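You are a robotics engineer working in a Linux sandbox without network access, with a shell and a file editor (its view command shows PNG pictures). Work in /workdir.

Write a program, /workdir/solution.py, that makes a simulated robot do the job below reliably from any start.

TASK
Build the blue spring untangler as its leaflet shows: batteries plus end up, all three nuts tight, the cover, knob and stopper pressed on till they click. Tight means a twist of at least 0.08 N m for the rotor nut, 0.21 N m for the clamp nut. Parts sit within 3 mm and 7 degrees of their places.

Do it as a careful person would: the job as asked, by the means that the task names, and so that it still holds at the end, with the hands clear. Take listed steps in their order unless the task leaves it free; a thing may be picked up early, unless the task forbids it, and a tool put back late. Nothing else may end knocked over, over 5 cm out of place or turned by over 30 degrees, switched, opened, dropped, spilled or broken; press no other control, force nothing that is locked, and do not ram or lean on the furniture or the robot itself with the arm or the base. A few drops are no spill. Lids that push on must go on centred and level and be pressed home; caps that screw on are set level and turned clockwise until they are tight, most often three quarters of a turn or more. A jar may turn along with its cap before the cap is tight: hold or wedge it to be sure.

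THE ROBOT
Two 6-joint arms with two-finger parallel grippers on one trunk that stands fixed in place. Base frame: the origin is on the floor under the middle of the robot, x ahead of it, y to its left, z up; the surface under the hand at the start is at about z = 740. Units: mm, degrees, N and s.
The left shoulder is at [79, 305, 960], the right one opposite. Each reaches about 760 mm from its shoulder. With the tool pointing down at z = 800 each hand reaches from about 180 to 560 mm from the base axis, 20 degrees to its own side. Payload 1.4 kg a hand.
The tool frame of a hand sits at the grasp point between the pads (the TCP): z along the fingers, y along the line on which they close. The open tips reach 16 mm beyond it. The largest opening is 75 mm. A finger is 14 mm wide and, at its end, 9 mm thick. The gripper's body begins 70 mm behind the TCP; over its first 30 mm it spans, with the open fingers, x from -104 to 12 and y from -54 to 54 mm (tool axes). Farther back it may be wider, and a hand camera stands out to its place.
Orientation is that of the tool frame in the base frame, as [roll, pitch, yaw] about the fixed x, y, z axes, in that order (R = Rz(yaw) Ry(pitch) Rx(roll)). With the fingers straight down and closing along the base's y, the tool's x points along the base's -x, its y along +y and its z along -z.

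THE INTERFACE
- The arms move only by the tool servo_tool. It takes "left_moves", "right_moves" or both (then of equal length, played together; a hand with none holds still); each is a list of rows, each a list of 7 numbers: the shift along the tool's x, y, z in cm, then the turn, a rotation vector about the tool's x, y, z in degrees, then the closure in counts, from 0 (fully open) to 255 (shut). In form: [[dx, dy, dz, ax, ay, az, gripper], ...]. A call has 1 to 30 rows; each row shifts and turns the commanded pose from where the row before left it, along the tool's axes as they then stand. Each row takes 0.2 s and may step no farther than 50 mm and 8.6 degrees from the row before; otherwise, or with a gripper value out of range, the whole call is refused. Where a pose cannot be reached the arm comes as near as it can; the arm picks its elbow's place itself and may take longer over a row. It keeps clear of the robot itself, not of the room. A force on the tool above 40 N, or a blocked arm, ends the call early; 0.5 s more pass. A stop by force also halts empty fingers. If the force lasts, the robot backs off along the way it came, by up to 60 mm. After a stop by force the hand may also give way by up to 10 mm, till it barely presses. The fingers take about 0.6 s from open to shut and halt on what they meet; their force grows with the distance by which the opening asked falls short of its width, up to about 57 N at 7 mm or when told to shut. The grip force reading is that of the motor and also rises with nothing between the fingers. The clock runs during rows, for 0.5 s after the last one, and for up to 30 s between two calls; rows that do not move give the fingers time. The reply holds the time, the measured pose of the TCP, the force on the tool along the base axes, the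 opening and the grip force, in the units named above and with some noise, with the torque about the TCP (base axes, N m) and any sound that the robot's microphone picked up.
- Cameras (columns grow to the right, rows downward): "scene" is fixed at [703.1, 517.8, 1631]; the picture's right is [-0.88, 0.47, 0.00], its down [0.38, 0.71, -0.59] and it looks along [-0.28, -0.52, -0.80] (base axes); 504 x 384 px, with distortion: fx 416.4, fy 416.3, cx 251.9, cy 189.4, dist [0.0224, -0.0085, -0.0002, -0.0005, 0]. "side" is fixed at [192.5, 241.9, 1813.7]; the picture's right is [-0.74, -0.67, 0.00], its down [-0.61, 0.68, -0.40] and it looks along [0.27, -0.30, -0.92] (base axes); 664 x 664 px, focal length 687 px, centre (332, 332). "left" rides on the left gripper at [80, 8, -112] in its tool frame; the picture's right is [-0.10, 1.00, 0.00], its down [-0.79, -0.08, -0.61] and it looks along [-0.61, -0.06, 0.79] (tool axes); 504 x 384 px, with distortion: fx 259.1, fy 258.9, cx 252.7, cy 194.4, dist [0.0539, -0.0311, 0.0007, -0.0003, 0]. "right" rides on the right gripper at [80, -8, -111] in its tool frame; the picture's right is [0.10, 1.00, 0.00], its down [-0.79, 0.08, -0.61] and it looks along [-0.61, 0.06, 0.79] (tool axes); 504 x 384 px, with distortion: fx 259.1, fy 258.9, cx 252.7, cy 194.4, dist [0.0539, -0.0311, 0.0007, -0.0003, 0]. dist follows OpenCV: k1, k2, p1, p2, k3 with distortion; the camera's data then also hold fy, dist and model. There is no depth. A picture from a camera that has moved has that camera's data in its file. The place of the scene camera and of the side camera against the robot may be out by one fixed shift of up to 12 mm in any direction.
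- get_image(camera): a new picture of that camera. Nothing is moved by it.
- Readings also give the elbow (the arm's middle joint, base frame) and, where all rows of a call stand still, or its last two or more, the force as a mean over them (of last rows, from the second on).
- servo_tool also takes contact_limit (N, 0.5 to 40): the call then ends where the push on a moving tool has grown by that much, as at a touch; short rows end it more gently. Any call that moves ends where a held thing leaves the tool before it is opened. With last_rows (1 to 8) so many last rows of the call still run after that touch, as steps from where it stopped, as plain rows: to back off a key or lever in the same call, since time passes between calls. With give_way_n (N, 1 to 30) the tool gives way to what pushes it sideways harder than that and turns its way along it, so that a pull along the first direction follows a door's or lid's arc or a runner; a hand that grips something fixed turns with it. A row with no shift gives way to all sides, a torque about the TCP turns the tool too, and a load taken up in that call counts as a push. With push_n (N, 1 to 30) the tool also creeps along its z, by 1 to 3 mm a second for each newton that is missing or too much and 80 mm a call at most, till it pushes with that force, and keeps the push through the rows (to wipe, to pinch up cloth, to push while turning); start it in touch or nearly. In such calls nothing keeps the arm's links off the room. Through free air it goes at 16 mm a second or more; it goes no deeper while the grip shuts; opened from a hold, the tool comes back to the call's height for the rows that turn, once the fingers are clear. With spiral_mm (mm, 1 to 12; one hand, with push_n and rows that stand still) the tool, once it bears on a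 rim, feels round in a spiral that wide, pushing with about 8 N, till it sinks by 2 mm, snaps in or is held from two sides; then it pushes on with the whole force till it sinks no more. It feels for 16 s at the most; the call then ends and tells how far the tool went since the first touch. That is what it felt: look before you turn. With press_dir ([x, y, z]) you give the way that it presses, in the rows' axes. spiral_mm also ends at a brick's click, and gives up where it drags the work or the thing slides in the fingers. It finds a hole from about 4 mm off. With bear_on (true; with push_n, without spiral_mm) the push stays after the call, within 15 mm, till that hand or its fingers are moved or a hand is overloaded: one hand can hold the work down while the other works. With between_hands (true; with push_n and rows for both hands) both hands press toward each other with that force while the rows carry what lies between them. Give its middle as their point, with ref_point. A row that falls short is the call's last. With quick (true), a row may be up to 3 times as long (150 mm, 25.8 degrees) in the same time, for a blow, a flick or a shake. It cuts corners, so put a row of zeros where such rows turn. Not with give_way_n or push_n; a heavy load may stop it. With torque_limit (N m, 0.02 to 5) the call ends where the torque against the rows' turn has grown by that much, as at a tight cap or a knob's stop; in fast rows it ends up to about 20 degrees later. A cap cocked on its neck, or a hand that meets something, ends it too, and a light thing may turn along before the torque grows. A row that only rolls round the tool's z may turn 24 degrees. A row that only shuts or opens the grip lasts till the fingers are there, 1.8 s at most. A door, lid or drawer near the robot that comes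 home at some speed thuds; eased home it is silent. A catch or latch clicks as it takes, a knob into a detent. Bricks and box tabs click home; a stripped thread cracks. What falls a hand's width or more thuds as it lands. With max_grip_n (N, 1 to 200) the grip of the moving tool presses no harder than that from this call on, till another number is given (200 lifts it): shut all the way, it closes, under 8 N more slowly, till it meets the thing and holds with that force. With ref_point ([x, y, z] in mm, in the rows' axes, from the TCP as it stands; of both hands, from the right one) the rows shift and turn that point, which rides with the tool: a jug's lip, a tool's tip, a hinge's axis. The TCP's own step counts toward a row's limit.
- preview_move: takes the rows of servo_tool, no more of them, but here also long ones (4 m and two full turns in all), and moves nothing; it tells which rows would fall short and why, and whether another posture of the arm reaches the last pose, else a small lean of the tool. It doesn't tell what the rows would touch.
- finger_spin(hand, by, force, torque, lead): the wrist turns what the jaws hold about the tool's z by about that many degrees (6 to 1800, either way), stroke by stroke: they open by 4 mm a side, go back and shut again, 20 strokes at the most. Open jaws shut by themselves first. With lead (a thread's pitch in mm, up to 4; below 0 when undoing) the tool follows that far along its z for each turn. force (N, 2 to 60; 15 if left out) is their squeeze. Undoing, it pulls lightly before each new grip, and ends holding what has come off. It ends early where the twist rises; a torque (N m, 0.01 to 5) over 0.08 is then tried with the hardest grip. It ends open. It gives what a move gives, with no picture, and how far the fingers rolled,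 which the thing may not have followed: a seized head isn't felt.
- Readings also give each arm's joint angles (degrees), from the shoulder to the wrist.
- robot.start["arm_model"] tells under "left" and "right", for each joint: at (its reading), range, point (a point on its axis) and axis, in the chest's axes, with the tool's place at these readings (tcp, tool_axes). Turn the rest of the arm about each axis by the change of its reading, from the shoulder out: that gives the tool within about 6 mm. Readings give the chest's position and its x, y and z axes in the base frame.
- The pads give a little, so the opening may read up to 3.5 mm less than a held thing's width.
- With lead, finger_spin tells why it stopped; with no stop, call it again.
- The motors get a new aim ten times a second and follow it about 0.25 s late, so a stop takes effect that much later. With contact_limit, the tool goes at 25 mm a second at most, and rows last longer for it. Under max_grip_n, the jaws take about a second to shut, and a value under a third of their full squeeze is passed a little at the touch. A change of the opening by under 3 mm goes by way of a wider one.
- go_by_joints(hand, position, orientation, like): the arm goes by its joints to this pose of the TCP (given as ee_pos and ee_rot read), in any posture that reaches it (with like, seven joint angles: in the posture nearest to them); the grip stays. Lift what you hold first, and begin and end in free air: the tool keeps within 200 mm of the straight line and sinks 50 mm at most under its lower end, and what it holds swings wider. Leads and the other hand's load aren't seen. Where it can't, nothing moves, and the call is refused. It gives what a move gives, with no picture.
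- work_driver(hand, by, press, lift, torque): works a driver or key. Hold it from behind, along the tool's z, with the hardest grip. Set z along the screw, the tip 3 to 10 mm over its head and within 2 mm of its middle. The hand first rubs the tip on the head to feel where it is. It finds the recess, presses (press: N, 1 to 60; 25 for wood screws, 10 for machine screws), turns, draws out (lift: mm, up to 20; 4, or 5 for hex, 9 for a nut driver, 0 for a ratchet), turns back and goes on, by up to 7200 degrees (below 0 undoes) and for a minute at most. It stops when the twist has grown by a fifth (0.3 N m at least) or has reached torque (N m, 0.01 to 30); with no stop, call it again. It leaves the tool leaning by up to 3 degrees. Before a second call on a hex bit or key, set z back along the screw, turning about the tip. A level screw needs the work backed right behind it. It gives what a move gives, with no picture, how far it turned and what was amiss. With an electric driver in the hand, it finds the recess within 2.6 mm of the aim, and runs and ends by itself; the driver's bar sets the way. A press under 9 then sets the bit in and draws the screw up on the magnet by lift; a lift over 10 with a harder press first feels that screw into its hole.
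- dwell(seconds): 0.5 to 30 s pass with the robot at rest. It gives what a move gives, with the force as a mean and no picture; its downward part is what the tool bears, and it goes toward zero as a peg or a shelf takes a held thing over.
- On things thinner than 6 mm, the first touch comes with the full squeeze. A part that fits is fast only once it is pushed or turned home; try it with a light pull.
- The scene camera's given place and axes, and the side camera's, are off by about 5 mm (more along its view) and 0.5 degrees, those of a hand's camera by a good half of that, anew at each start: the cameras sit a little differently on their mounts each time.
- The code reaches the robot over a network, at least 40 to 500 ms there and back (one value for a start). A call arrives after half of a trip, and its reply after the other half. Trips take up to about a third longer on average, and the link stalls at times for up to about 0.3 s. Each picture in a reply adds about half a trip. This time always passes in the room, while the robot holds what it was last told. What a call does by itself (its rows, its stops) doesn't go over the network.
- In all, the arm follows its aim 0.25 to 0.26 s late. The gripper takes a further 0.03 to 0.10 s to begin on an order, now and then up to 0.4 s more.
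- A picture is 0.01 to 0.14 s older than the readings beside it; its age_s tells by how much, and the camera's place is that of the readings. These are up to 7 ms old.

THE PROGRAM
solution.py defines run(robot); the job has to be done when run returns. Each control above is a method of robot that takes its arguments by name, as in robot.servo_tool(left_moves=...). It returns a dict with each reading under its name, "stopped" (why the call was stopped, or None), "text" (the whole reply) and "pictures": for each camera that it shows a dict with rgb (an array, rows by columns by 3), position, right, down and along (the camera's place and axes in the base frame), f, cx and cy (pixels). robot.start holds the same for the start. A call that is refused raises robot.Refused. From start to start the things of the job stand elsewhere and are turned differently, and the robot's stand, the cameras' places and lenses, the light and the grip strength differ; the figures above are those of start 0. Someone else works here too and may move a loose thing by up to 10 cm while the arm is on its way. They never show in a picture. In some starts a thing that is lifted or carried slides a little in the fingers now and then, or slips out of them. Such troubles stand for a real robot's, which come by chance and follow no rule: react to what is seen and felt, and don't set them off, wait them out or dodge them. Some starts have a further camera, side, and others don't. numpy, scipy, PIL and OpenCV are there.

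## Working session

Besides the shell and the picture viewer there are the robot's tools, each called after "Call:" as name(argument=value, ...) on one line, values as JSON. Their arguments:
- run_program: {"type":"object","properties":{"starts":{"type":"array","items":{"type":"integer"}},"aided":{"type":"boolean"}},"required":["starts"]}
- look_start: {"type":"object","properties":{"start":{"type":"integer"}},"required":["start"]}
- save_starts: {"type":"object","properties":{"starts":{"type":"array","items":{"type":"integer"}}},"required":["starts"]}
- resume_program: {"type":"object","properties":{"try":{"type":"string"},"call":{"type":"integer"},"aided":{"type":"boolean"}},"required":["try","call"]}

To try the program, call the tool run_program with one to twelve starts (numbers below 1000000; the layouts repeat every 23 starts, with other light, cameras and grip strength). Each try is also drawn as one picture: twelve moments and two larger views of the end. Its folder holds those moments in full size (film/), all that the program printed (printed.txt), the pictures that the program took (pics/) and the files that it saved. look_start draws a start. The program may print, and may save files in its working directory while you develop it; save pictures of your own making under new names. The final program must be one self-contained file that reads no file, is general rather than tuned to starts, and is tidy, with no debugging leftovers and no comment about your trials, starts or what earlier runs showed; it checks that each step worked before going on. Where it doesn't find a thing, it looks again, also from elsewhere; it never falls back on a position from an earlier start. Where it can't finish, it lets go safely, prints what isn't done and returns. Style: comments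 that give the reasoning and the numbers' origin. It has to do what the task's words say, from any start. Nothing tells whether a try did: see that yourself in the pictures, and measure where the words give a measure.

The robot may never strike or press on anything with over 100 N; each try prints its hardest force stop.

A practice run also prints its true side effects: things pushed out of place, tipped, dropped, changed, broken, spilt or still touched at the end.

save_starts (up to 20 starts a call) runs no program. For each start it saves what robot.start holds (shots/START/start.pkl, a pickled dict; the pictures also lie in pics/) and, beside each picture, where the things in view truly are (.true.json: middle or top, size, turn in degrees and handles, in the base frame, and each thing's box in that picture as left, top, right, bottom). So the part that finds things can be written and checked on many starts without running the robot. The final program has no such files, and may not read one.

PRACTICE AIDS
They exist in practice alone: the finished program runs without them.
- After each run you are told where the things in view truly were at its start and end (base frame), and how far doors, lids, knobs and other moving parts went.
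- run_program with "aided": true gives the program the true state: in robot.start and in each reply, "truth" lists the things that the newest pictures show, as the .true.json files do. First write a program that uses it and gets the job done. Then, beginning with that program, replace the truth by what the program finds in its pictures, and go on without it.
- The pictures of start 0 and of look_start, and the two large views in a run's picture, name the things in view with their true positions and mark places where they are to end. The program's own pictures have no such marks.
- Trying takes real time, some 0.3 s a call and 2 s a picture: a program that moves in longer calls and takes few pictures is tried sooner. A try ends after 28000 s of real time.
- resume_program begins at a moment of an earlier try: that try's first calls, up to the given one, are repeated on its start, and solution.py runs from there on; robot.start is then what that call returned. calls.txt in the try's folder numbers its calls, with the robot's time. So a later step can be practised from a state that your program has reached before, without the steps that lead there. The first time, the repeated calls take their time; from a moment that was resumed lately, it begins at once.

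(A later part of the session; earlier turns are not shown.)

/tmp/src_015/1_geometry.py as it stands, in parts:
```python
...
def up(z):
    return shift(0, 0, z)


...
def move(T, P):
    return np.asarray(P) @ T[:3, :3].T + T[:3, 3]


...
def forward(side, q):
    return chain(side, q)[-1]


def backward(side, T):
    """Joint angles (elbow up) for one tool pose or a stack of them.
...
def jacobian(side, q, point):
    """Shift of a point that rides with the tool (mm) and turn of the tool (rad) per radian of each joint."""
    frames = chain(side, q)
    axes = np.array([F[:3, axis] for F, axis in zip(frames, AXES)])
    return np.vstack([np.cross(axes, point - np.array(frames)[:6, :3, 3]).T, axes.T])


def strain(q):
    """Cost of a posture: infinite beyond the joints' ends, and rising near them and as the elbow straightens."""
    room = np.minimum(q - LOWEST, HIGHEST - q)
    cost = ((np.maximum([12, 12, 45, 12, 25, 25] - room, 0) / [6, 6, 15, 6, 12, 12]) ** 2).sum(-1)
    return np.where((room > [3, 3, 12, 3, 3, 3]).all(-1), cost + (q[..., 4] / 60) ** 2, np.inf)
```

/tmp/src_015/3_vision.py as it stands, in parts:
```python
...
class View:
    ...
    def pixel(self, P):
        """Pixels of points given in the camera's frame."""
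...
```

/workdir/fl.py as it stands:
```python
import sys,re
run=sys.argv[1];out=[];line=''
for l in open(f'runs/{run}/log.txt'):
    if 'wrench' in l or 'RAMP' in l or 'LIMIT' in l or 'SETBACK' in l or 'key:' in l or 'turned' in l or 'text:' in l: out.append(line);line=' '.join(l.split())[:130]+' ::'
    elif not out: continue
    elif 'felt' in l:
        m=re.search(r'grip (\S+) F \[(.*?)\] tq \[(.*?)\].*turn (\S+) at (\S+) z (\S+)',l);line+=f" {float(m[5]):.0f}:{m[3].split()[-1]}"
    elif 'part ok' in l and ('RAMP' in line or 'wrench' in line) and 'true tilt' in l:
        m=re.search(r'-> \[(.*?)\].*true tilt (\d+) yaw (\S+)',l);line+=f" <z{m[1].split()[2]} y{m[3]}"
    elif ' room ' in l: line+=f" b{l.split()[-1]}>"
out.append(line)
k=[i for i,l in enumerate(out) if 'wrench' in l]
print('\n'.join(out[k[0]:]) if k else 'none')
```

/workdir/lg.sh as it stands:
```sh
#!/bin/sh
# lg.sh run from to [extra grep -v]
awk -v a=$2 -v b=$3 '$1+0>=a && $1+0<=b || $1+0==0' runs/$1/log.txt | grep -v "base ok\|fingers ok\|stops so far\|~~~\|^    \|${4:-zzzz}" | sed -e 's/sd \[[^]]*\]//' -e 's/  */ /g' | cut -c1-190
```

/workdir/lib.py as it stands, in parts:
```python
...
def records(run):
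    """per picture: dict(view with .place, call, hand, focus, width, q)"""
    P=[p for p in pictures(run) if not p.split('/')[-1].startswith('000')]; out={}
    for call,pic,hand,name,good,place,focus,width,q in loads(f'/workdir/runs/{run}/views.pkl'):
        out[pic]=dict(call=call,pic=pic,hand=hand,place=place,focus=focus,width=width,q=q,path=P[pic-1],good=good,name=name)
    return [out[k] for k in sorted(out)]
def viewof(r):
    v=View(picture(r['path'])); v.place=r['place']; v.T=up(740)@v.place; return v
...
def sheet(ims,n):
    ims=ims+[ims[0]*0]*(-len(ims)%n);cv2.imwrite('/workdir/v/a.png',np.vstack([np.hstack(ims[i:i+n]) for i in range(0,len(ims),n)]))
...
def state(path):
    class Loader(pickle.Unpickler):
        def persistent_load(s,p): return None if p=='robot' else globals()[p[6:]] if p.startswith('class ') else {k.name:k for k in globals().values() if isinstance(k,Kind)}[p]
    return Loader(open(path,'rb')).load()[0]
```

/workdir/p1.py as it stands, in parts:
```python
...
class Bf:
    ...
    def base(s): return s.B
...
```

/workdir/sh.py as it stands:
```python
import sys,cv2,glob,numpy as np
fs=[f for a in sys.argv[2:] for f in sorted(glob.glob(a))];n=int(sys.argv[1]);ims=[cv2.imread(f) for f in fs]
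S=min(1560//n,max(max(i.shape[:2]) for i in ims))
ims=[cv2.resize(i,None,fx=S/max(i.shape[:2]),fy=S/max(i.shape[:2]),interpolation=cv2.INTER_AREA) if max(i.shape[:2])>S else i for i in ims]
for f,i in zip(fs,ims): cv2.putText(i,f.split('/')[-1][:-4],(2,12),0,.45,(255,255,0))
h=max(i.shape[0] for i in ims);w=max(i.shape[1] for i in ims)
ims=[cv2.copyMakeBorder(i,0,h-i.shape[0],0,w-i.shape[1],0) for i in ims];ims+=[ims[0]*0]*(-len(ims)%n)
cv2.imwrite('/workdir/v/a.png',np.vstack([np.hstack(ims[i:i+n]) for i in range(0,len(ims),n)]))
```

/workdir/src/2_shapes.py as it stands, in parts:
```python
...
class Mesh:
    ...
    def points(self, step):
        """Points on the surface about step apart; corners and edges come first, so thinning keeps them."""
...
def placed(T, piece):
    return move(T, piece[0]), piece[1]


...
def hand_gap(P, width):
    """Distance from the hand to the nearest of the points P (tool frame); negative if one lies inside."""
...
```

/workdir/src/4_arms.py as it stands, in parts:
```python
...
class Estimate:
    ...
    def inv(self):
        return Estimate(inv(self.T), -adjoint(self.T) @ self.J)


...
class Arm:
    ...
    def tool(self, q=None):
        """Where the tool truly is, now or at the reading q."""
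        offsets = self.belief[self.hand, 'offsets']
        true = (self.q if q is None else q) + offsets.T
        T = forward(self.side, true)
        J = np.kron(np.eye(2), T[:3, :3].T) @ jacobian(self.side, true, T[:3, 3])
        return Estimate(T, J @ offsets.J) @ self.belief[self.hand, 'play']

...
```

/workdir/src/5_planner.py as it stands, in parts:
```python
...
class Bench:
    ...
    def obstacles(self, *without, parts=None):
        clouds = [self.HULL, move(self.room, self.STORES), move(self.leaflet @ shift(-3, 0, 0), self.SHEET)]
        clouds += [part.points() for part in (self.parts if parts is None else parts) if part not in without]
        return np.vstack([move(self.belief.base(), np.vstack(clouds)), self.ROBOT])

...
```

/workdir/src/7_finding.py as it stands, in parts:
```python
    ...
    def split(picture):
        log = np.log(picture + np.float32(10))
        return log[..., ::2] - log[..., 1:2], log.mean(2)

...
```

```bash
cd /workdir && for s in 76 78; do echo == $s; python3 fl.py 016_start$s; done; python3 sh.py 2 runs/016_start89/film/*1[12]* runs/016_start78/film/*1[12]* 2>&1 | tail -1; ls runs/016_start89/film runs/016_start89/fits | tail -32 | tr '\n' ' '
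```

```text
== 76
252 661s wrench left 380 290 38.0 [-3. 0. 22.] -30 :: <z131.5 y-6
257 678s RAMP 30 8 :: 20:-0.01 18:0.04 16:0.01 14:-0.02 12:0.03 <z131.4 y-13 b-0.4> -25:0.06 -70:0.06 <z131.2 y-103 b-0.4> -25:0.06 -70:0.05 <z130.7 y167 b-0.4> -25:0.01 -70:0.06 <z130.5 y77 b-0.5> -24:0.04 -70:0.02 <z130. y-12 b-0.5> -25:0.02 -70:0.07 <z129.8 y-102 b-0.5> -24:0.04 -70:0.07 <z129.3 y168 b-0.5> -25:0.09 -70:0.07 <z129.1 y78 b-0.6> -25:0.08 -70:0.07 <z128.7 y-12 b-0.5> -25:0.05 -70:0.04 <z128.4 y-102 b-0.6> -25:0.03 -70:0.04 <z127.9 y169 b-0.5> -25:0.06 -70:0.07 <z127.7 y79 b-0.5> -24:0.05 -70:0.07 <z127.3 y-11 b-0.5> -25:0.09 -70:0.08 <z127.1 y-100 b-0.5> -25:0.03 -70:0.03 <z126.7 y170 b-0.5> -24:0.03 -70:0.01 <z126.5 y81 b-0.5> -24:0.08 -70:0.07 <z126.1 y-9 b-0.5> -25:0.06 -70:0.0 <z125.8 y-98 b-0.5> -25:0.11 -70:0.04 <z125.4 y174 b-0.5> -25:0.04 -70:-0.02 <z125.3 y86 b-0.5> -25:0.07 -70:0.01 <z124.8 y-1 b-0.5> -25:-0.02 -70:0.0 <z124.5 y-88 b-0.5> -25:0.08 -70:0.04 <z124.2 y-175 b-0.6> -25:0.05 -70:0.06 <z123.8 y96 b-0.6> -25:0.08 -70:0.01 <z123.4 y5 b-0.6> -25:0.02 -70:0.06 <z122.2 y-84 b-0.6> -25:0.05 -70:0.03 <z121.6 y-174 b-0.7> -25:0.07 -70:0.06 <z121.1 y97 b-0.7> -24:0.07 -70:0.11 <z122.4 y8 b-0.7> -24:0.14 -69:0.06 <z122.1 y-22 b-0.7> -24:0.02 -69:0.1 <z121.4 y-41 b-0.8>
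507 1279s RAMP 200 8 :: 20:0.1 19:0.12 18:0.09 17:0.11 15:0.14 13:0.17 12:0.17 11:0.2 9:0.12 8:0.16 6:0.17 5:0.19 3:0.19 2:0.13 0:0.19 -1:0.19 -3:0.15 -4:0.07 <z121.4 y-63 b-0.8>
532 1325s RAMP 8 8 :: 20:-0.03 18:0.05 16:0.02 14:0.06 11:0.07 9:0.13 <z121.5 y-63 b-0.8>
543 1342s RAMP 15 8 :: 20:-0.07 18:-0.01 15:0.01 13:0.06 11:0.09 8:0.14 <z121.6 y-65 b-0.8>
555 1365s RAMP 25 8 :: 20:-0.04 18:0.04 16:0.07 13:0.03 11:0.1 8:0.09 <z121.4 y-68 b-0.8>
566 1382s LIMIT :: 20:-0.03
569 1390s text: stopped in row 10 (left hand): the torque grew by the amount asked; the commanded pose is now the measured one [] ::
569 1390s key: stopped in row 10 (left hand) the torque grew by the amount asked; the commanded pose is now the measured one ::
569 1390s SETBACK the left arm was stopped: stopped in row 10 (left hand): the torque grew by the amount asked; the commanded pose ::
569 1390s turned -363.37906714349833 ::
574 1395s SETBACK the base is not where it was ::
584 1428s SETBACK the clamp nut does not sit right ::
600 1465s SETBACK the left arm stays 22 mm from where it is sent ::
607 1479s SETBACK the left arm stays 22 mm from where it is sent ::
== 78
221 633s wrench left 395 275 38.0 [-4. 0. 22.] -35 :: <z131.7 y168
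225 648s RAMP 30 1.5 :: 36:0.02 34:0.04 32:0.06 30:-0.02 28:0.06 <z131.9 y161 b-0.4> -24:0.05 -84:0.06 <z131.7 y43 b-0.4> -24:0.11 -85:0.04 <z131.3 y-76 b-0.4> -24:0.05 -84:0.05 <z130.8 y168 b-0.4> -24:0.03 -84:0.04 <z130.3 y50 b-0.3> -24:0.06 -85:0.05 <z129.9 y-69 b-0.3> -24:0.09 -84:0.05 <z129.5 y172 b-0.4> -24:0.06 -84:0.05 <z128.9 y52 b-0.2> -24:0.07 -84:0.04 <z128.6 y-68 b-0.3> -24:0.04 -84:0.04 <z128.1 y172 b-0.2> -24:0.07 -85:0.02 <z127.7 y52 b-0.4> -24:0.09 -84:0.07 <z127.3 y-68 b-0.4> -25:0.07 -85:0.04 <z127. y172 b-0.3> -24:0.05 -84:0.06 <z126.5 y52 b-0.2> -25:0.06 -85:0.03 <z126. y-68 b-0.2> -24:0.07 -85:0.06 <z125.7 y171 b-0.1> -25:0.08 -85:0.04 <z125.2 y51 b-0.2> -25:0.07 -85:0.06 <z124.7 y-69 b-0.2> -24:0.09 -85:0.02 <z124.2 y171 b-0.1> -24:0.05 -84:0.04 <z123.2 y52 b-0.3> -24:0.08 -84:0.06 <z122.4 y-68 b-0.4> -24:0.03 -84:0.11 <z122. y173 b-0.4> -24:0.14 -84:0.08 <z121.7 y108 b-0.4> -24:0.15 -84:0.06 <z121.9 y101 b-0.4> -24:0.1 -84:0.14 <z122.1 y96 b-0.4>
416 1191s RAMP 200 1.5 :: 36:0.05 34:0.08 33:0.05 32:0.04 30:0.09 29:0.06 28:0.14 26:0.04 25:0.16 23:0.09 22:0.1 20:0.09 19:0.16 18:0.18 16:0.14 14:0.22 13:0.2 12:0.23 <z121.7 y73 b-0.4>
439 1230s RAMP 8 1.5 :: 36:0.02 33:0.05 31:0.08 28:0.01 26:0.07 24:0.08 <z121.7 y73 b-0.4>
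450 1247s RAMP 15 1.5 :: 36:-0.03 34:0.15 31:0.03 29:0.07 27:0.15 24:0.18 <z121.4 y71 b-0.4>
462 1268s RAMP 25 1.5 :: 36:0.03 34:0.12 31:0.09 29:0.16 26:0.02 24:0.07 <z121.6 y67 b-0.5>
473 1284s LIMIT :: 36:0.01
476 1295s text: stopped in row 21 (left hand): the torque grew by the amount asked; the commanded pose is now the measured one [] ::
476 1295s key: stopped in row 21 (left hand) the torque grew by the amount asked; the commanded pose is now the measured one ::
476 1295s SETBACK the left arm was stopped: stopped in row 21 (left hand): the torque grew by the amount asked; the commanded pose ::
476 1295s turned -369.6599469034497 ::
481 1301s SETBACK the clamp nut does not sit right ::
500 1346s SETBACK the left arm stays 22 mm from where it is sent ::
507 1360s SETBACK the left arm stays 23 mm from where it is sent ::
514 1374s SETBACK the left arm stays 17 mm from where it is sent ::
0256_part.jpg 0262_part.jpg 0263_part.jpg 0266_part.jpg 0277_part.jpg 0284_part.jpg 0292_part.jpg 0301_part.jpg 0311_part.jpg 0324_part.jpg 0336_part.jpg 0348_part.jpg 0355_part.jpg 0366_part.jpg 0377_part.jpg 0385_part.jpg 0393_part.jpg 0400_part.jpg 0408_part.jpg 0417_part.jpg 0425_part.jpg 0434_part.jpg 0446_part.jpg 0459_part.jpg 0466_part.jpg 0475_part.jpg 0485_part.jpg 0495_part.jpg 0519_part.jpg 0533_part.jpg 0546_part.jpg 0557_part.jpg 
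```

```bash
cd /workdir && ls runs/016_start89/film; python3 sh.py 3 runs/016_start89/fits/0256_part.jpg runs/016_start89/fits/0434_part.jpg runs/016_start89/fits/0557_part.jpg runs/016_start64/fits/060[0-9]_part.jpg runs/016_start64/fits/021[0-9]_part.jpg runs/016_start69/fits/058*_part.jpg; ./lg.sh 016_start78 474 520 | head -50
```

```text
00_0s.png
01_39s.png
02_106s.png
03_163s.png
04_233s.png
05_350s.png
06_486s.png
07_687s.png
08_948s.png
09_1115s.png
10_1308s.png
11_1500s.png
 0 0s survey
 0 0s calibrate left 
 474 1286s grip 0.0 200.0 w 26.6 force 55.9
 475 1288s felt w 26.6 grip 55.9 F [-1.2, 1.0, -0.2] tq [0.08, -0.03, 0.01] lag [ 2 106 -85 102 -47 49] turn 0.30 at 35.5 z -2.8
 476 1295s text: stopped in row 21 (left hand): the torque grew by the amount asked; the commanded pose is now the measured one []
 476 1295s key: stopped in row 21 (left hand) the torque grew by the amount asked; the commanded pose is now the measured one
 476 1295s SETBACK the left arm was stopped: stopped in row 21 (left hand): the torque grew by the amount asked; the commanded pose is now the measured one
 476 1295s turned -369.6599469034497
 478 1297s grip 38.0 w 37.5 force 0.1
 479 1301s settle calls 1 miss 2.3 sag [-1. 2. -5. 3. 1. 3.]
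 481 1301s l part ok sh 0.75 pr 0.69 n 117 d 172 dx [-0. -0.1 -1.1 0.3 -0.7 0. ] -> [ 0.4 44.8 120.6] lean 0.4 yaw 0.2 | err [ 0.9 -0.7 -3. ] true tilt 0 yaw 58
 481 1301s SETBACK the clamp nut does not sit right
 481 1301s recover
 483 1308s park left 
 485 1310s park right 
 486 1310s plan clamp nut clamp nut clamp nut left cost 2 -60/30>-50/30 open 44/44 tcp [-1.5 2.6 22. ] final True cpu 213
 486 1310s take clamp nut 
 487 1318s settle calls 1 miss 1.4 sag [-0. -1. -0. -0. 0. 0.]
 487 1318s travel left [-18.1 42.3 59.6 54.6 -22. -36.5] miss 1.4
 488 1318s l part ok sh 0.85 pr 0.80 n 106 d 181 dx [-0.1 -1.8 1. -0.1 -0.3 0. ] -> [ 0.4 43. 121.3] lean 0.3 yaw 0.1 | err [ 0.8 -2.4 -2.4] true tilt 0 yaw 58
 489 1322s settle calls 1 miss 1.1 sag [-0. -1. -1. 2. 1. -0.]
 490 1322s l part ok sh 0.75 pr 0.66 n 113 d 160 dx [-0.1 0.2 0.8 0. -0. 0. ] -> [ 0.5 43.3 121.8] lean 0.4 yaw 0.1 | err [ 0.9 -2.2 -1.8] true tilt 0 yaw 58
 492 1328s settle calls 2 miss 1.2 sag [ 0. 0. -2. 2. 0. -0.]
 493 1328s l part ok sh 0.71 pr 0.61 n 120 d 150 dx [-0.1 -0.2 0.8 0.1 0.1 -0. ] -> [ 0.6 43.3 122.2] lean 0.4 yaw 0.1 | err [ 1. -2.1 -1.5] true tilt 0 yaw 58
 495 1333s settle calls 2 miss 0.9 sag [-0. -2. -2. 1. 0. 0.]
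 496 1335s grip 0.0 30.0 w 27.0 force 26.6
 500 1346s SETBACK the left arm stays 22 mm from where it is sent
 500 1346s recover
 502 1348s park right 
 503 1348s put_away
 507 1360s SETBACK the left arm stays 23 mm from where it is sent
 507 1360s recover
 509 1362s park right 
 510 1363s put_away
 514 1374s SETBACK the left arm stays 17 mm from where it is sent
 514 1374s LL DONE')
 File "solution.py", line 2137, in build
 File "solution.py", line 2322, in do2
 File "solution.py", line 2193, in g
 File "solution.py", line 2130, in do
 File "solution.py", line 2115, in persist
 File "solution.py", line 2325, in recover2
<run_path>.Hopeless: too many
```

View /workdir/v/a.png

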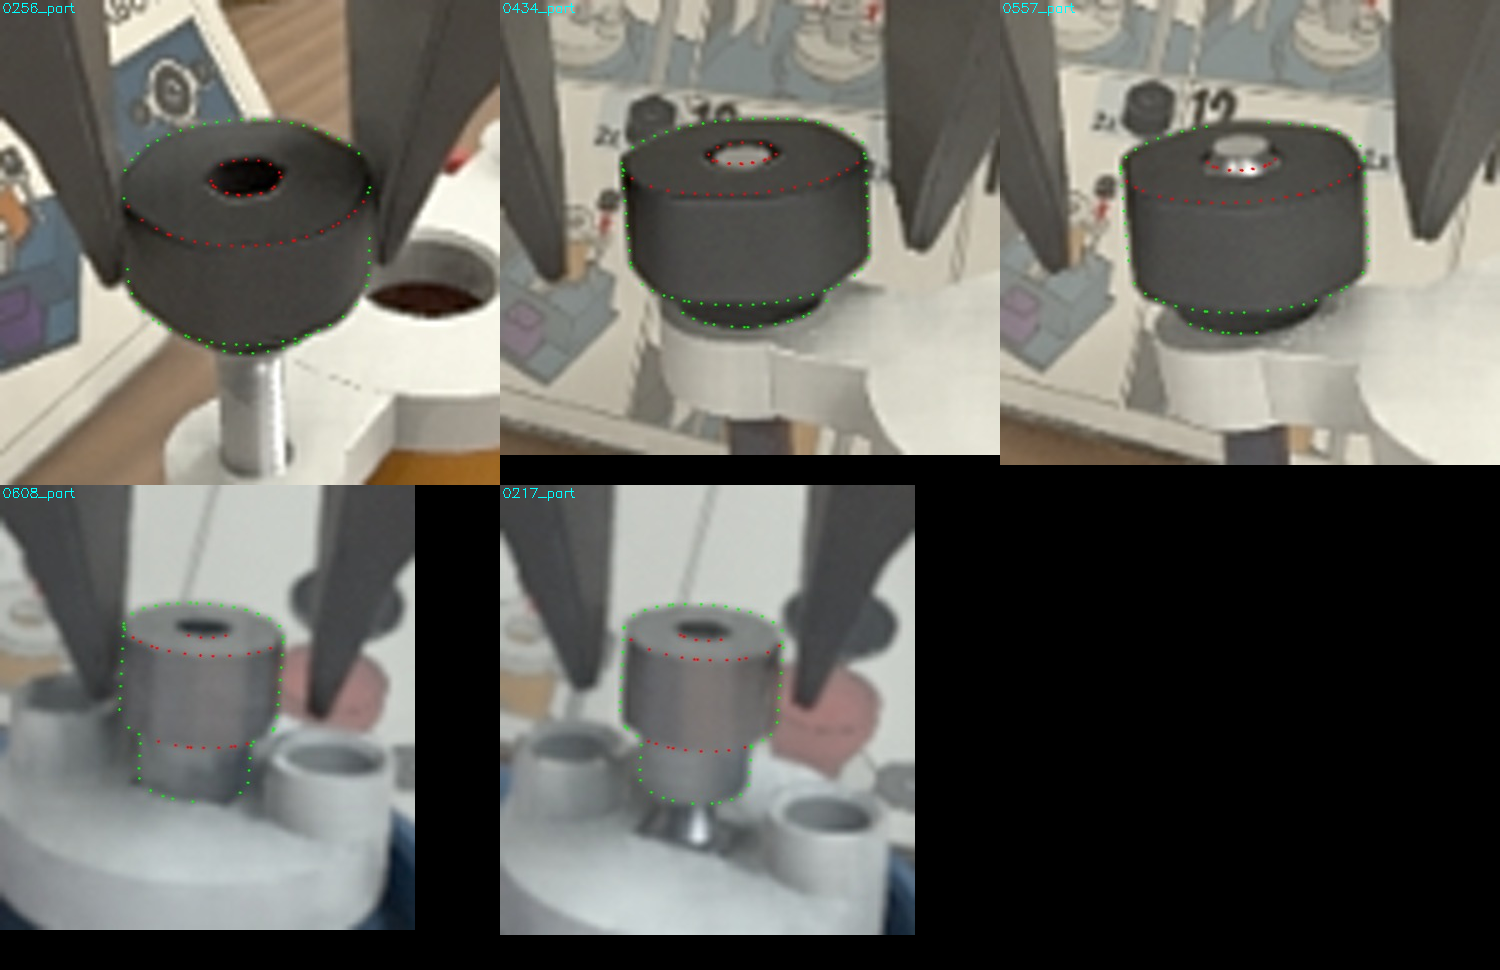

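```bash
cd /workdir && ./lg.sh 016_start73 84 116 "prove\|travel\|park" | head -30; ./lg.sh 016_start77 0 190 "prove\|travel\|park\|settle" | grep -B3 "SETBACK" | head -30;  ./lg.sh 016_start64 0 190 "prove\|travel\|park\|settle" | grep -B3 "SETBACK" | head
```

```text
 0 0s survey
 0 0s calibrate left 
 84 296s inspect spacer
 88 308s plan spacer spacer spacer left cost 11 -0/43>-1/43 open 40/28 tcp [-6. 0. 19.] final True cpu 84
 88 308s take spacer 
 89 314s settle calls 1 miss 1.8 sag [ 1. 2. -5. 3. -1. -0.]
 90 314s SETBACK the spacer is not where it was
 90 314s recover
 95 323s search 
 97 328s inspect spacer
 101 342s plan spacer spacer spacer left cost 12 20/43>-2/43 open 40/28 tcp [-5.6 -2.1 19. ] final True cpu 91
 101 342s take spacer 
 102 351s settle calls 1 miss 0.8 sag [ 0. 0. -1. -0. 0. -0.]
 103 351s l part BAD sh 0.63 pr 0.59 n 19 d 212 dx [ 1.6 -3.3 0.1 -0.1 -0. -0.1] -> [149. 317.8 0. ] lean 0.0 yaw 1.7 | err [-2.6 5.3 -0. ] true tilt 0 yaw -71
 103 351s SETBACK the spacer is not where it was
 103 351s recover
 108 359s search 
 110 365s inspect spacer
 114 377s plan spacer spacer spacer left cost 15 20/49>-2/49 open 40/28 tcp [-6.6 -2.4 18. ] final True cpu 102
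 114 377s take spacer 
 115 389s settle calls 1 miss 2.2 sag [ 0. 0. -3. 1. 0. 1.]
 116 389s SETBACK the spacer is not where it was
 116 389s LL DONE')
 File "solution.py", line 2137, in build
 File "solution.py", line 2322, in do2
 File "solution.py", line 2193, in g
 File "solution.py", line 2130, in do
 File "solution.py", line 2115, in persist
 File "solution.py", line 2325, in recover2
<run_path>.Hopeless: too many
 0 0s calibrate left 
 11 29s calibrate right 
 21 70s search 
 21 70s SETBACK there is no place to look from
 21 70s SETBACK there is no place to look from
--
 36 146s search 
 46 175s plan spacer spacer spacer left cost 11 -2/40>0/40 open 40/28 tcp [-5. 0. 19.] final True cpu 67
 46 175s take spacer 
 48 185s SETBACK the spacer is not where it was
--
 55 199s inspect spacer
 61 221s plan spacer spacer spacer left cost 13 -10/40>0/40 open 40/28 tcp [-4.9 0.9 19. ] final True cpu 80
 61 221s take spacer 
 65 239s SETBACK the spacer is not where it was
--
 171 547s plan rotor nut rotor nut rotor nut right cost 10 81/49>10/49 open 28/24 tcp [-1.2 -6.9 25. ] final True cpu 166
 171 547s take rotor nut 
 173 567s r part BAD sh 1.00 pr 0.95 n 15 d 200 dx [-0.7 1.6 0.1 -0. -0. 0. ] -> [ 77.7 -47.8 0. ] lean 0.0 yaw 0.9 | err [ 0.1 -2.3 0. ] true tilt 0 yaw 151
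 173 567s SETBACK the rotor nut is not where it was
--
 180 584s inspect rotor nut
 184 601s plan rotor nut rotor nut rotor nut right cost 15 80/49>10/49 open 28/24 tcp [-1.2 -6.9 25. ] final True cpu 189
 184 601s take rotor nut 
 186 621s SETBACK the rotor nut is not where it was
 40 143s shift_aside clamp nut 
 40 143s take clamp nut 
 42 160s r part ok sh 0.88 pr 0.79 n 110 d 201 dx [-0.7 0.5 -0.1 0.1 0. 0. ] -> [ 80.7 -31.3 -0.1] lean 0.0 yaw 1.1 | err [ 0.1 -0.8 0.3] true tilt 0 yaw -25
 45 168s SETBACK the clamp nut is not where it was
--
 56 212s shift_aside clamp nut 
 56 212s take clamp nut 
 59 234s r part ok sh 0.92 pr 0.81 n 109 d 209 dx [-0.3 1.2 -0.2 0.1 -0. 0. ] -> [ 80.6 -30.5 -0.1] lean 0.0 yaw 0.1 | err [0. 0. 0.2] true tilt 0 yaw -25
 62 241s SETBACK the clamp nut is not where it was
```

```bash
cd /workdir && cat > pk.py <<'E'
# pk.py NCOLS run:call ... -> whole pictures (turned upright) at or before these calls
from lib import *
ims=[]
for a in sys.argv[2:]:
    run,call=a.split(':');run='016_start'+run if run.isdigit() else run
    R=[r for r in records(run) if r['call']<=int(call)][-1]
    im=(255*(cv2.imread(R['path'])/255.)**.75).astype('uint8')[::-1,::-1].copy()
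    if R['focus']:
        v=viewof(R);k={k.name:k for k in globals().values() if isinstance(k,Kind)}[R['focus'][0]]
        for p in v.size-1-v.pixel(move(inv(v.place)@R['focus'][1],k.points[::9])): cv2.circle(im,tuple(p.astype(int)),0,(0,255,0),-1)
    cv2.putText(im,f"{run[4:]}:{R['call']} {R['hand']}",(4,14),0,.5,(0,255,255));ims.append(im)
sheet(ims,int(sys.argv[1]))
E
python3 pk.py 3 73:90 73:103 77:48 77:65 77:173 64:45
```

```text
(no output)
```

View /workdir/v/a.png

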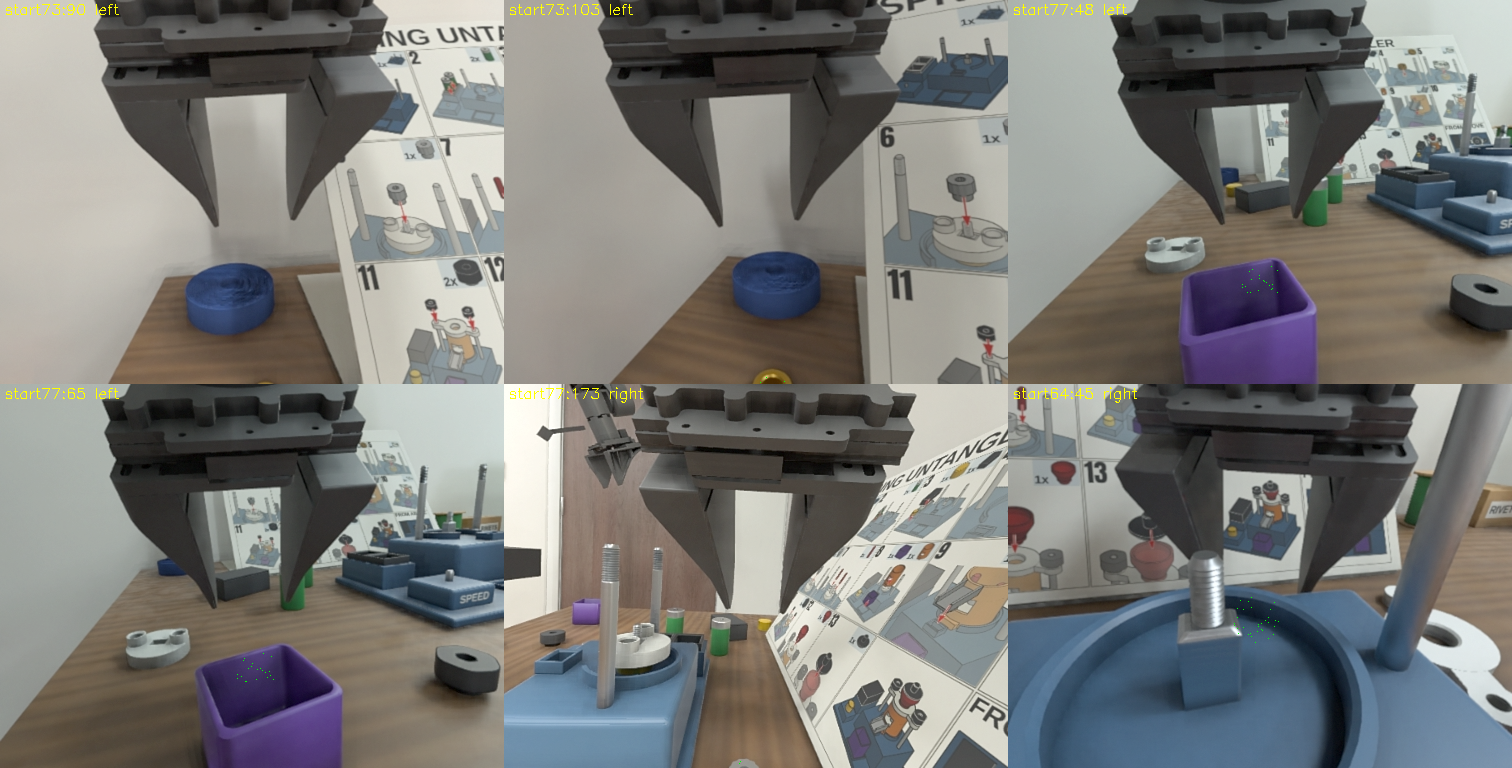

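```bash
cd /workdir && ./lg.sh 016_start75 66 90 "prove\|park\|key:\|text:" | head -36; echo; ./lg.sh 016_start88 36 80 "prove\|park\|settle\|align" | head -44
```

```text
 0 0s survey
 0 0s calibrate left 
 66 230s travel left [-59.2 58.2 65.3 9.5 -7.4 -56.1] miss 3.0
 67 230s search 
 70 250s travel right [ 6.7 41.2 68.9 75.7 12.4 95.2] miss 1.6
 71 250s plan drum drum drum right cost 10 77/-34>-81/-34 open 70/70 tcp [ 0.7 -3.9 56. ] final True cpu 92
 71 250s take drum 
 72 256s settle calls 1 miss 1.9 sag [-1. 0. -2. 1. 0. 2.]
 72 256s travel right [ 24.6 49.2 76. 70.5 -24.8 46.9] miss 1.9
 73 256s r part ok sh 0.95 pr 0.92 n 328 d 251 dx [ 1.2 -0.8 1.7 0.3 -0.3 0.3] -> [ -92. -303.6 0.3] lean 0.3 yaw 158.4 | err [-4.5 -2.1 0.1] true tilt 0 yaw 159
 74 260s settle calls 1 miss 0.8 sag [-1. -1. -3. 2. 0. 1.]
 75 260s r part ok sh 0.94 pr 0.91 n 394 d 216 dx [-0. 0.4 0. 0. -0.1 0.1] -> [ -92.1 -303.7 0.3] lean 0.3 yaw 158.5 | err [-4.5 -2.1 0.1] true tilt 0 yaw 159
 76 264s settle calls 1 miss 0.8 sag [-1. -2. -1. 0. 0. 2.]
 77 264s r part ok sh 0.94 pr 0.91 n 437 d 199 dx [ 0.7 -0.5 -0. 0. -0. 0.2] -> [ -92.3 -303.4 0.3] lean 0.4 yaw 158.7 | err [-4.7 -1.8 0.1] true tilt 0 yaw 159
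 78 266s grip 0.0 30.0 w 51.9 force 27.0
 79 270s settle calls 1 miss 1.3 sag [-1. -1. -4. 5. -1. 2.]
 80 270s r part ok sh 0.96 pr 0.92 n 416 d 200 dx [-0.5 1.4 0. 0.3 0.1 1.7] -> [ -90.8 -302.8 42.2] lean 0.3 yaw 160.1 | err [-3.3 -2.4 1. ] true tilt 1 yaw 159
 80 270s insert drum 
 82 291s SETBACK the right arm was stopped: stopped in row 23 (right hand): the force on the tool passed its limit at 40 N (the readings are from after the stop); the commanded pose is now t
 82 291s recover
 85 294s put_away
 86 296s SETBACK the right arm was stopped: stopped in row 7 (right hand): the force on the tool passed its limit at 40 N (the readings are from after the stop); the commanded pose is now th
 86 296s recover
 89 300s put_away
 90 302s SETBACK the right arm was stopped: stopped in row 5 (right hand): the force on the tool passed its limit at 40 N (the readings are from after the stop); the commanded pose is now th
 90 302s recover
 File "solution.py", line 2137, in build
 File "solution.py", line 2322, in do2
 File "solution.py", line 2193, in g
 File "solution.py", line 2130, in do
 File "solution.py", line 2115, in persist
 File "solution.py", line 2325, in recover2
<run_path>.Hopeless: too many


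 0 0s survey
 0 0s calibrate left 
 36 133s plan cup cup cup left cost 12 -15/20>-1/20 open 62/62 tcp [ 1. -0. 32.] final True cpu 65
 36 133s take cup 
 39 152s travel left [-20.2 -0.7 134.9 26.9 2.4 5.7] miss 1.5
 40 152s l part ok sh 0.83 pr 0.73 n 338 d 226 dx [-0.6 1.9 0.9 0.2 0.7 -0.3] -> [-219.1 251.2 0.4] lean 0.7 yaw 165.8 | err [ 0.1 -0.1 -0.3] true tilt 0 yaw 166
 42 157s l part ok sh 0.84 pr 0.74 n 326 d 172 dx [-0.9 0.5 -0.5 0. 0. -0.1] -> [-218.8 251.1 0.2] lean 0.8 yaw 165.7 | err [ 0.4 -0.3 -0.5] true tilt 0 yaw 166
 45 162s l part ok sh 0.81 pr 0.68 n 342 d 158 dx [-0.4 0.4 -0.3 0.1 0. -0. ] -> [-218.8 251.1 0.1] lean 0.8 yaw 165.7 | err [ 0.4 -0.3 -0.6] true tilt 0 yaw 166
 46 164s grip 0.0 30.0 w 45.0 force 28.3
 48 168s l part ok sh 0.82 pr 0.69 n 315 d 158 dx [ 0.1 0. -0.2 -0.2 -0.4 -0.4] -> [-219.5 250.5 45. ] lean 0.4 yaw 165.4 | err [0.8 0.1 0.2] true tilt 0 yaw 166
 48 168s insert cup 
 49 175s travel left [-43.1 55.6 48.4 61.9 13.9 41.5] miss 3.9
 49 175s watch 
 51 175s l part ok sh 0.65 pr 0.59 n 316 d 158 dx [ 0.6 -0.2 -0.1 -0.2 -0.8 -0. ] -> [-92.8 2.1 88. ] lean 2.2 yaw -179.9 | err [ 0.3 -0.6 0.3] true tilt 1 yaw -180
 54 181s l part ok sh 0.61 pr 0.55 n 314 d 158 dx [-0.4 -0. -0.1 -0.1 0.2 -0.1] -> [-88.4 -0.8 96.3] lean 0.1 yaw 180.0 | err [ 0.9 -0.3 0.5] true tilt 1 yaw -180
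 57 187s l part ok sh 0.70 pr 0.60 n 315 d 158 dx [ 0.2 -0.3 0.4 -0. 0.3 0.1] -> [-92.9 0.9 20.7] lean 0.4 yaw -179.9 | err [-1.6 -0.6 -0.1] true tilt 1 yaw -180
 60 190s l part ok sh 0.69 pr 0.59 n 315 d 157 dx [ 0.2 -0.2 0.3 -0. 0.2 0. ] -> [-89.9 0.1 22.4] lean 0.4 yaw -179.9 | err [-1.6 -0.3 0.6] true tilt 1 yaw -179
 61 195s bear [-91.7 -0.1 16.7] lean 0.1 yaw 179.2 w 45.0 F [-3.7, 3.3, -0.2]
 63 207s bear [-92.2 -1.6 15.1] lean 0.5 yaw 179.7 w 45.0 F [-3.9, 2.4, 2.3]
 67 212s l part ok sh 0.71 pr 0.59 n 315 d 157 dx [ 0.1 -0.1 0.2 -0. 0.2 0. ] -> [-90.8 -0.4 19.9] lean 0.2 yaw -179.8 | err [-1.4 0.2 0.2] true tilt 0 yaw -179
 68 216s bear [-89.9 -0.8 17.3] lean 0.3 yaw 179.7 w 45.0 F [-4.6, 5.0, 1.8]
 70 229s bear [-89.4 -2.4 17.6] lean 0.4 yaw 179.9 w 45.0 F [0.4, -2.1, 3.4]
 73 231s l part ok sh 0.70 pr 0.58 n 315 d 157 dx [ 0.1 -0.1 0.3 -0. 0.2 0.1] -> [-89.8 0.5 20. ] lean 0.2 yaw -180.0 | err [-1.4 -0. 0.3] true tilt 0 yaw -180
 74 235s bear [-87.8 -2.3 18. ] lean 0.4 yaw 179.6 w 45.0 F [0.6, -0.1, 3.8]
 76 248s bear [-90.2 -2.6 17.4] lean 0.1 yaw 179.8 w 45.0 F [-0.9, -1.0, 2.5]
 79 250s l part ok sh 0.70 pr 0.61 n 315 d 157 dx [ 0.1 -0.1 0.2 0. 0.1 0. ] -> [-90.2 -0.3 18.5] lean 0.2 yaw -179.9 | err [-1.8 0.1 0.8] true tilt 0 yaw -180
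 80 255s bear [-89.4 -0.9 17.5] lean 0.3 yaw 179.6 w 45.0 F [-3.1, 3.7, 2.7]
 File "solution.py", line 2137, in build
 File "solution.py", line 2322, in do2
 File "solution.py", line 2193, in g
 File "solution.py", line 2130, in do
 File "solution.py", line 2115, in persist
 File "solution.py", line 2325, in recover2
<run_path>.Hopeless: too many
```

```bash
cd /workdir && cat > d5.py <<'E'
from lib import *
for s in (75,62):
    j=state(glob.glob(f'runs/016_start{s}/state_*_end.pkl')[0]);a=j.holder
    print(s,a.hand,a.q,j.belief.value[a.hand,'offsets'],strain(a.q),{k:v for k,v in a.reply.items() if a.hand in k and 'joint' not in k},j.placed()[:3,3])
    print(np.linalg.svd(jacobian(a.side,a.q,forward(a.side,a.q)[:3,3])*np.array([1,1,1,200,200,200])[:,None])[1])
E
python3 d5.py; ./lg.sh 016_start62 0 400 "prove\|park\|key:\|text:\|travel\|base" | awk '/STEP 5/{f=1} f' | grep -v "part ok" | head -50; python3 sh.py 2 runs/016_start75/film/11* runs/016_start62/film/11*
```

```text
75 right [  23.8   66.1   34.6   65.7   38.6 -109.9] [-0.9  1.   0.1  5.3 -1.7  1.4] 4.9995286434602555 {'right_ee_pos': [526.1, 54.5, 910.5], 'right_ee_rot': [179.0, -40.5, 99.0], 'right_wrist_force': [6.0, 1.8, 0.2], 'right_ft_torque': [-0.02, 0.06, -0.01], 'right_width': 52.2, 'right_grasp_force': 27.6, 'right_elbow': [296.9, -195.3, 1067.2], 'stopped in row 5 (right hand)': 'the force on the tool passed its limit at 40 N (the readings are from after the stop); the commanded pose is now the measured one'} [-8.9  0.9 95.9]
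[729.4 637.1 270.6 182.9 158.7  21.6]
62 left [-25.6  62.1  39.4  62.7 -12.1 -32.4] [-1.5 -0.3  0.1 -1.9  1.2  0.4] 1.711250048612591 {'left_ee_pos': [537.9, 58.3, 851.4], 'left_ee_rot': [-178.5, 19.8, 120.6], 'left_wrist_force': [0.6, 1.0, 8.3], 'left_ft_torque': [-0.45, -0.06, -0.15], 'left_width': 44.0, 'left_grasp_force': 26.4, 'left_elbow': [287.0, 188.2, 1083.9]} [ 2.  -2.2 93.2]
[713.6 601.7 290.4 216.9 155.5  28.1]
 115 312s STEP 5 rotor cpu 83
 115 312s do rotor
 115 312s inspect rotor
 119 330s plan rotor rotor rotor left cost 2 80/10>-61/10 open 62/62 tcp [ 0.5 0.9 19. ] final False cpu 117
 119 330s shift_aside rotor 
 119 330s take rotor 
 120 362s settle calls 1 miss 0.4 sag [-0. -1. 2. -2. 0. 0.]
 123 368s settle calls 2 miss 1.0 sag [-1. -3. 0. 1. 1. 0.]
 125 371s settle calls 1 miss 0.7 sag [-1. -5. 3. -1. -0. 0.]
 127 373s grip 0.0 30.0 w 44.2 force 27.1
 128 376s settle calls 1 miss 0.8 sag [-0. -7. 4. -1. -0. 1.]
 129 376s set_down 61.5
 131 386s settle calls 2 miss 0.4 sag [-1. -7. 5. -1. -1. 1.]
 133 389s settle calls 1 miss 0.5 sag [-1. -6. 4. -1. -0. 0.]
 134 391s bear [-101.9 209.9 -0.6] lean 0.4 yaw -119.7 w 44.2 F [1.9, -0.5, -0.9]
 134 391s let_go 61.5
 136 393s grip 61.5 w 62.1 force 0.0
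 137 397s settle calls 1 miss 1.4 sag [ 1. -2. 0. 1. -1. -1.]
 137 397s inspect rotor
 141 409s plan rotor rotor rotor left cost 14 -1/20>-61/20 open 62/62 tcp [-0.5 0.9 20. ] final True cpu 133
 141 409s take rotor 
 142 420s settle calls 1 miss 2.0 sag [-1. -3. 2. -0. 0. -0.]
 144 424s settle calls 1 miss 0.6 sag [-2. -4. 2. 0. 0. -0.]
 146 427s settle calls 1 miss 0.6 sag [-2. -4. 1. 2. -0. -0.]
 148 429s grip 0.0 30.0 w 43.7 force 27.4
 149 433s settle calls 1 miss 1.0 sag [-1. -6. 2. 1. -1. 0.]
 150 433s insert rotor 
 152 454s settle calls 2 miss 2.2 sag [ -2. -10. 12. -8. -0. 1.]
 152 454s watch 
 152 454s align 3.0
 158 471s settle calls 4 miss 3.8 sag [ -2. -12. 12. -12. -0. 1.]
 158 471s align 1.8
 164 482s settle calls 4 miss 2.2 sag [ -2. -12. 12. -11. 0. 1.]
 170 492s settle calls 4 miss 3.7 sag [-1. -9. 10. -7. -0. 1.]
 174 498s settle calls 2 miss 1.2 sag [-1. -9. 12. -7. 1. 1.]
 180 508s SETBACK the left arm stays 6 mm from where it is sent
 180 508s recover
 183 511s put_away
 185 517s settle calls 2 miss 1.9 sag [-0. 8. -5. 0. 3. 1.]
 186 517s set_down 60.7
 188 527s settle calls 2 miss 2.0 sag [ 0. 3. -3. 2. 2. 1.]
 190 531s settle calls 1 miss 1.4 sag [-1. 1. -1. -0. 1. 1.]
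 191 533s bear [-98. 208. -0.3] lean 0.2 yaw 60.2 w 43.7 F [-0.1, 0.8, -0.9]
 191 533s let_go 60.7
 193 535s grip 60.7 w 60.8 force 0.0
 194 538s settle calls 1 miss 1.2 sag [ 1. -1. -0. 0. -0. -0.]
 196 542s inspect rotor
 200 557s plan rotor rotor rotor left cost 14 -1/20>-61/20 open 62/62 tcp [-0.5 0.9 20. ] final True cpu 173
 200 557s take rotor 
 201 567s settle calls 1 miss 1.8 sag [ 0. -1. -1. 0. -0. 0.]
```

View /workdir/v/a.png

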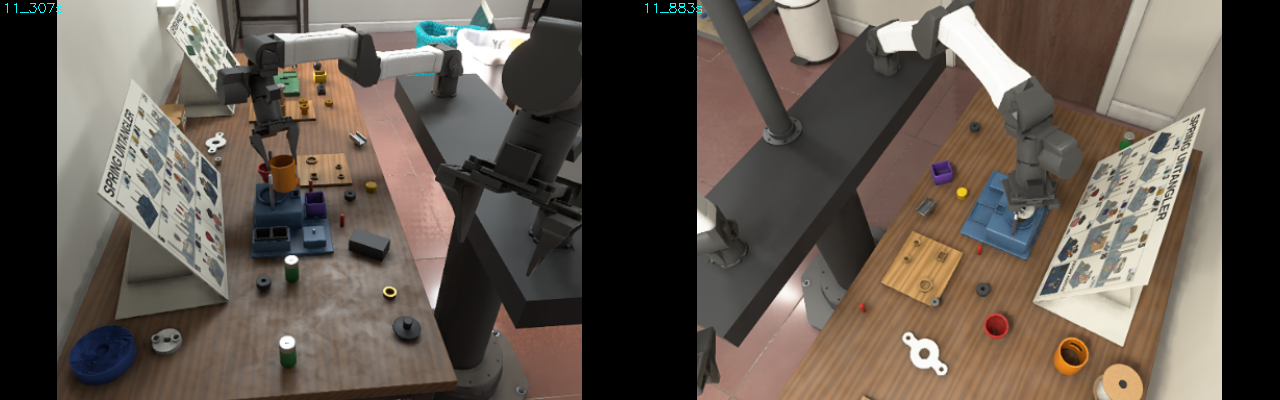

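```bash
cd /workdir && cat > d5.py <<'E'
from lib import *
j=state(glob.glob(f'runs/016_start62/state_*_end.pkl')[0]);a=j.holder
T=a.tool().T
for y in (45,-45):
    for dz in (0,-27.4):
        print(y,dz,move(inv(up(dz)@T),move(j.belief.base(),[(0,y,141.9),(0,y,120)])).ravel())
print(a.width,a.q,a.sag,backward(a.side,a.aim) if a.aim is not None else None)
P=j.obstacles(j.focus);print([round(hand_gap(move(inv(up(-z)@T),P),a.width),1) for z in (0,10,20,27)])
E
python3 d5.py; for s in 62 64 69 71 73 77 75 76 78 88 89; do echo -n "$s: "; grep -A1 " watch" runs/016_start$s/log.txt | grep -v "watch\|^--" | awk '{printf "%s ", $3}'; echo; done; grep "plan " runs/016_start{64,69,71,77,76,78,89}/log.txt | sed -e 's/runs.016_start//; s/log.txt://; s/  */ /g; s/tcp.*final//' | cut -c1-100 | grep True
```

```text
45 0 [ 27.5  22.4 -39.7  35.3  22.1 -19.3]
45 -27.4 [ 17.7  22.7 -65.3  25.5  22.4 -44.9]
-45 0 [-45.4 -22.8 -12.5 -37.6 -23.1   8. ]
-45 -27.4 [-55.2 -22.5 -38.1 -47.4 -22.8 -17.6]
44.0 [-25.6  62.1  39.4  62.7 -12.1 -32.4] [-0.2  1.2  1.2 -1.2  1.2 -0. ] None
[np.float64(1.4), np.float64(-4.5), np.float64(-3.8), np.float64(-4.2)]
62: travel align align align align align 
64: travel travel travel 
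69: align travel travel 
71: travel travel travel 
73: travel 
77: align align 
75: align 
76: align align align travel travel 
78: align align align travel travel 
88: align align align align 
89: align align align travel travel 
64/ 95 358s plan spacer spacer spacer right cost 9 39/40>-0/40 open 40/28  True cpu 174
64/ 133 470s plan rotor rotor rotor right cost 3 -8/20>80/20 open 62/62  True cpu 208
64/ 178 641s plan rotor nut rotor nut rotor nut right cost 2 30/25>80/25 open 34/34  True cpu 279
69/ 42 177s plan spacer spacer spacer left cost 12 -11/49>-11/49 open 40/28  True cpu 76
69/ 126 462s plan rotor rotor rotor right cost 2 49/15>69/15 open 62/62  True cpu 162
69/ 164 562s plan rotor nut rotor nut rotor nut right cost 9 -0/49>-1/49 open 34/24  True cpu 182
71/ 33 122s plan spacer spacer spacer right cost 7 37/20>79/20 open 40/28  True cpu 57
71/ 96 301s plan rotor rotor rotor right cost 2 31/15>69/15 open 62/62  True cpu 107
71/ 135 385s plan rotor nut rotor nut rotor nut right cost 1 -21/20>79/20 open 34/34  True cpu 125
77/ 46 175s plan spacer spacer spacer left cost 11 -2/40>0/40 open 40/28  True cpu 67
77/ 61 221s plan spacer spacer spacer left cost 13 -10/40>0/40 open 40/28  True cpu 80
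77/ 76 264s plan spacer spacer spacer left cost 13 -90/40>0/40 open 30/28  True cpu 92
77/ 128 429s plan rotor rotor rotor right cost 6 51/20>70/20 open 62/62  True cpu 137
77/ 171 547s plan rotor nut rotor nut rotor nut right cost 10 81/49>10/49 open 28/24  True cpu 166
77/ 184 601s plan rotor nut rotor nut rotor nut right cost 15 80/49>10/49 open 28/24  True cpu 189
76/ 32 115s plan cup cup cup left cost 2 58/30>-0/30 open 62/62  True cpu 53
76/ 90 255s plan drum drum drum right cost 3 -79/40>60/40 open 70/70  True cpu 87
76/ 155 418s plan chute chute chute right cost 3 -79/35>-0/35 open 42/42  True cpu 123
76/ 188 496s plan plate plate plate right cost 4 45/40>50/40 open 72/72  True cpu 144
76/ 228 601s plan clamp nut clamp nut clamp nut left cost 2 42/25>-40/25 open 44/44  True cpu 174
76/ 589 1438s plan clamp nut clamp nut clamp nut left cost 2 -60/29>-49/30 open 44/44  True cpu 242
78/ 35 138s plan cup cup cup left cost 2 -24/30>0/30 open 62/62  True cpu 67
78/ 91 292s plan drum drum drum right cost 3 -80/40>60/40 open 70/70  True cpu 101
78/ 127 392s plan chute chute chute right cost 2 5/35>1/35 open 42/42  True cpu 122
78/ 160 471s plan plate plate plate right cost 4 -33/40>51/40 open 72/72  True cpu 140
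78/ 196 571s plan clamp nut clamp nut clamp nut left cost 1 -42/25>-40/25 open 44/44  True cpu 166
78/ 486 1310s plan clamp nut clamp nut clamp nut left cost 2 -60/30>-50/30 open 44/44  True cpu 213
89/ 46 172s plan cup cup cup left cost 1 -2/30>1/30 open 62/62  True cpu 76
89/ 76 259s plan drum drum drum right cost 7 -56/40>81/40 open 70/70  True cpu 96
89/ 149 435s plan chute chute chute right cost 3 -35/35>1/35 open 42/42  True cpu 126
89/ 183 525s plan plate plate plate left cost 5 1/43>-79/43 open 66/72  True cpu 150
89/ 227 658s plan clamp nut clamp nut clamp nut left cost 1 -58/25>-49/25 open 44/44  True cpu 178
```

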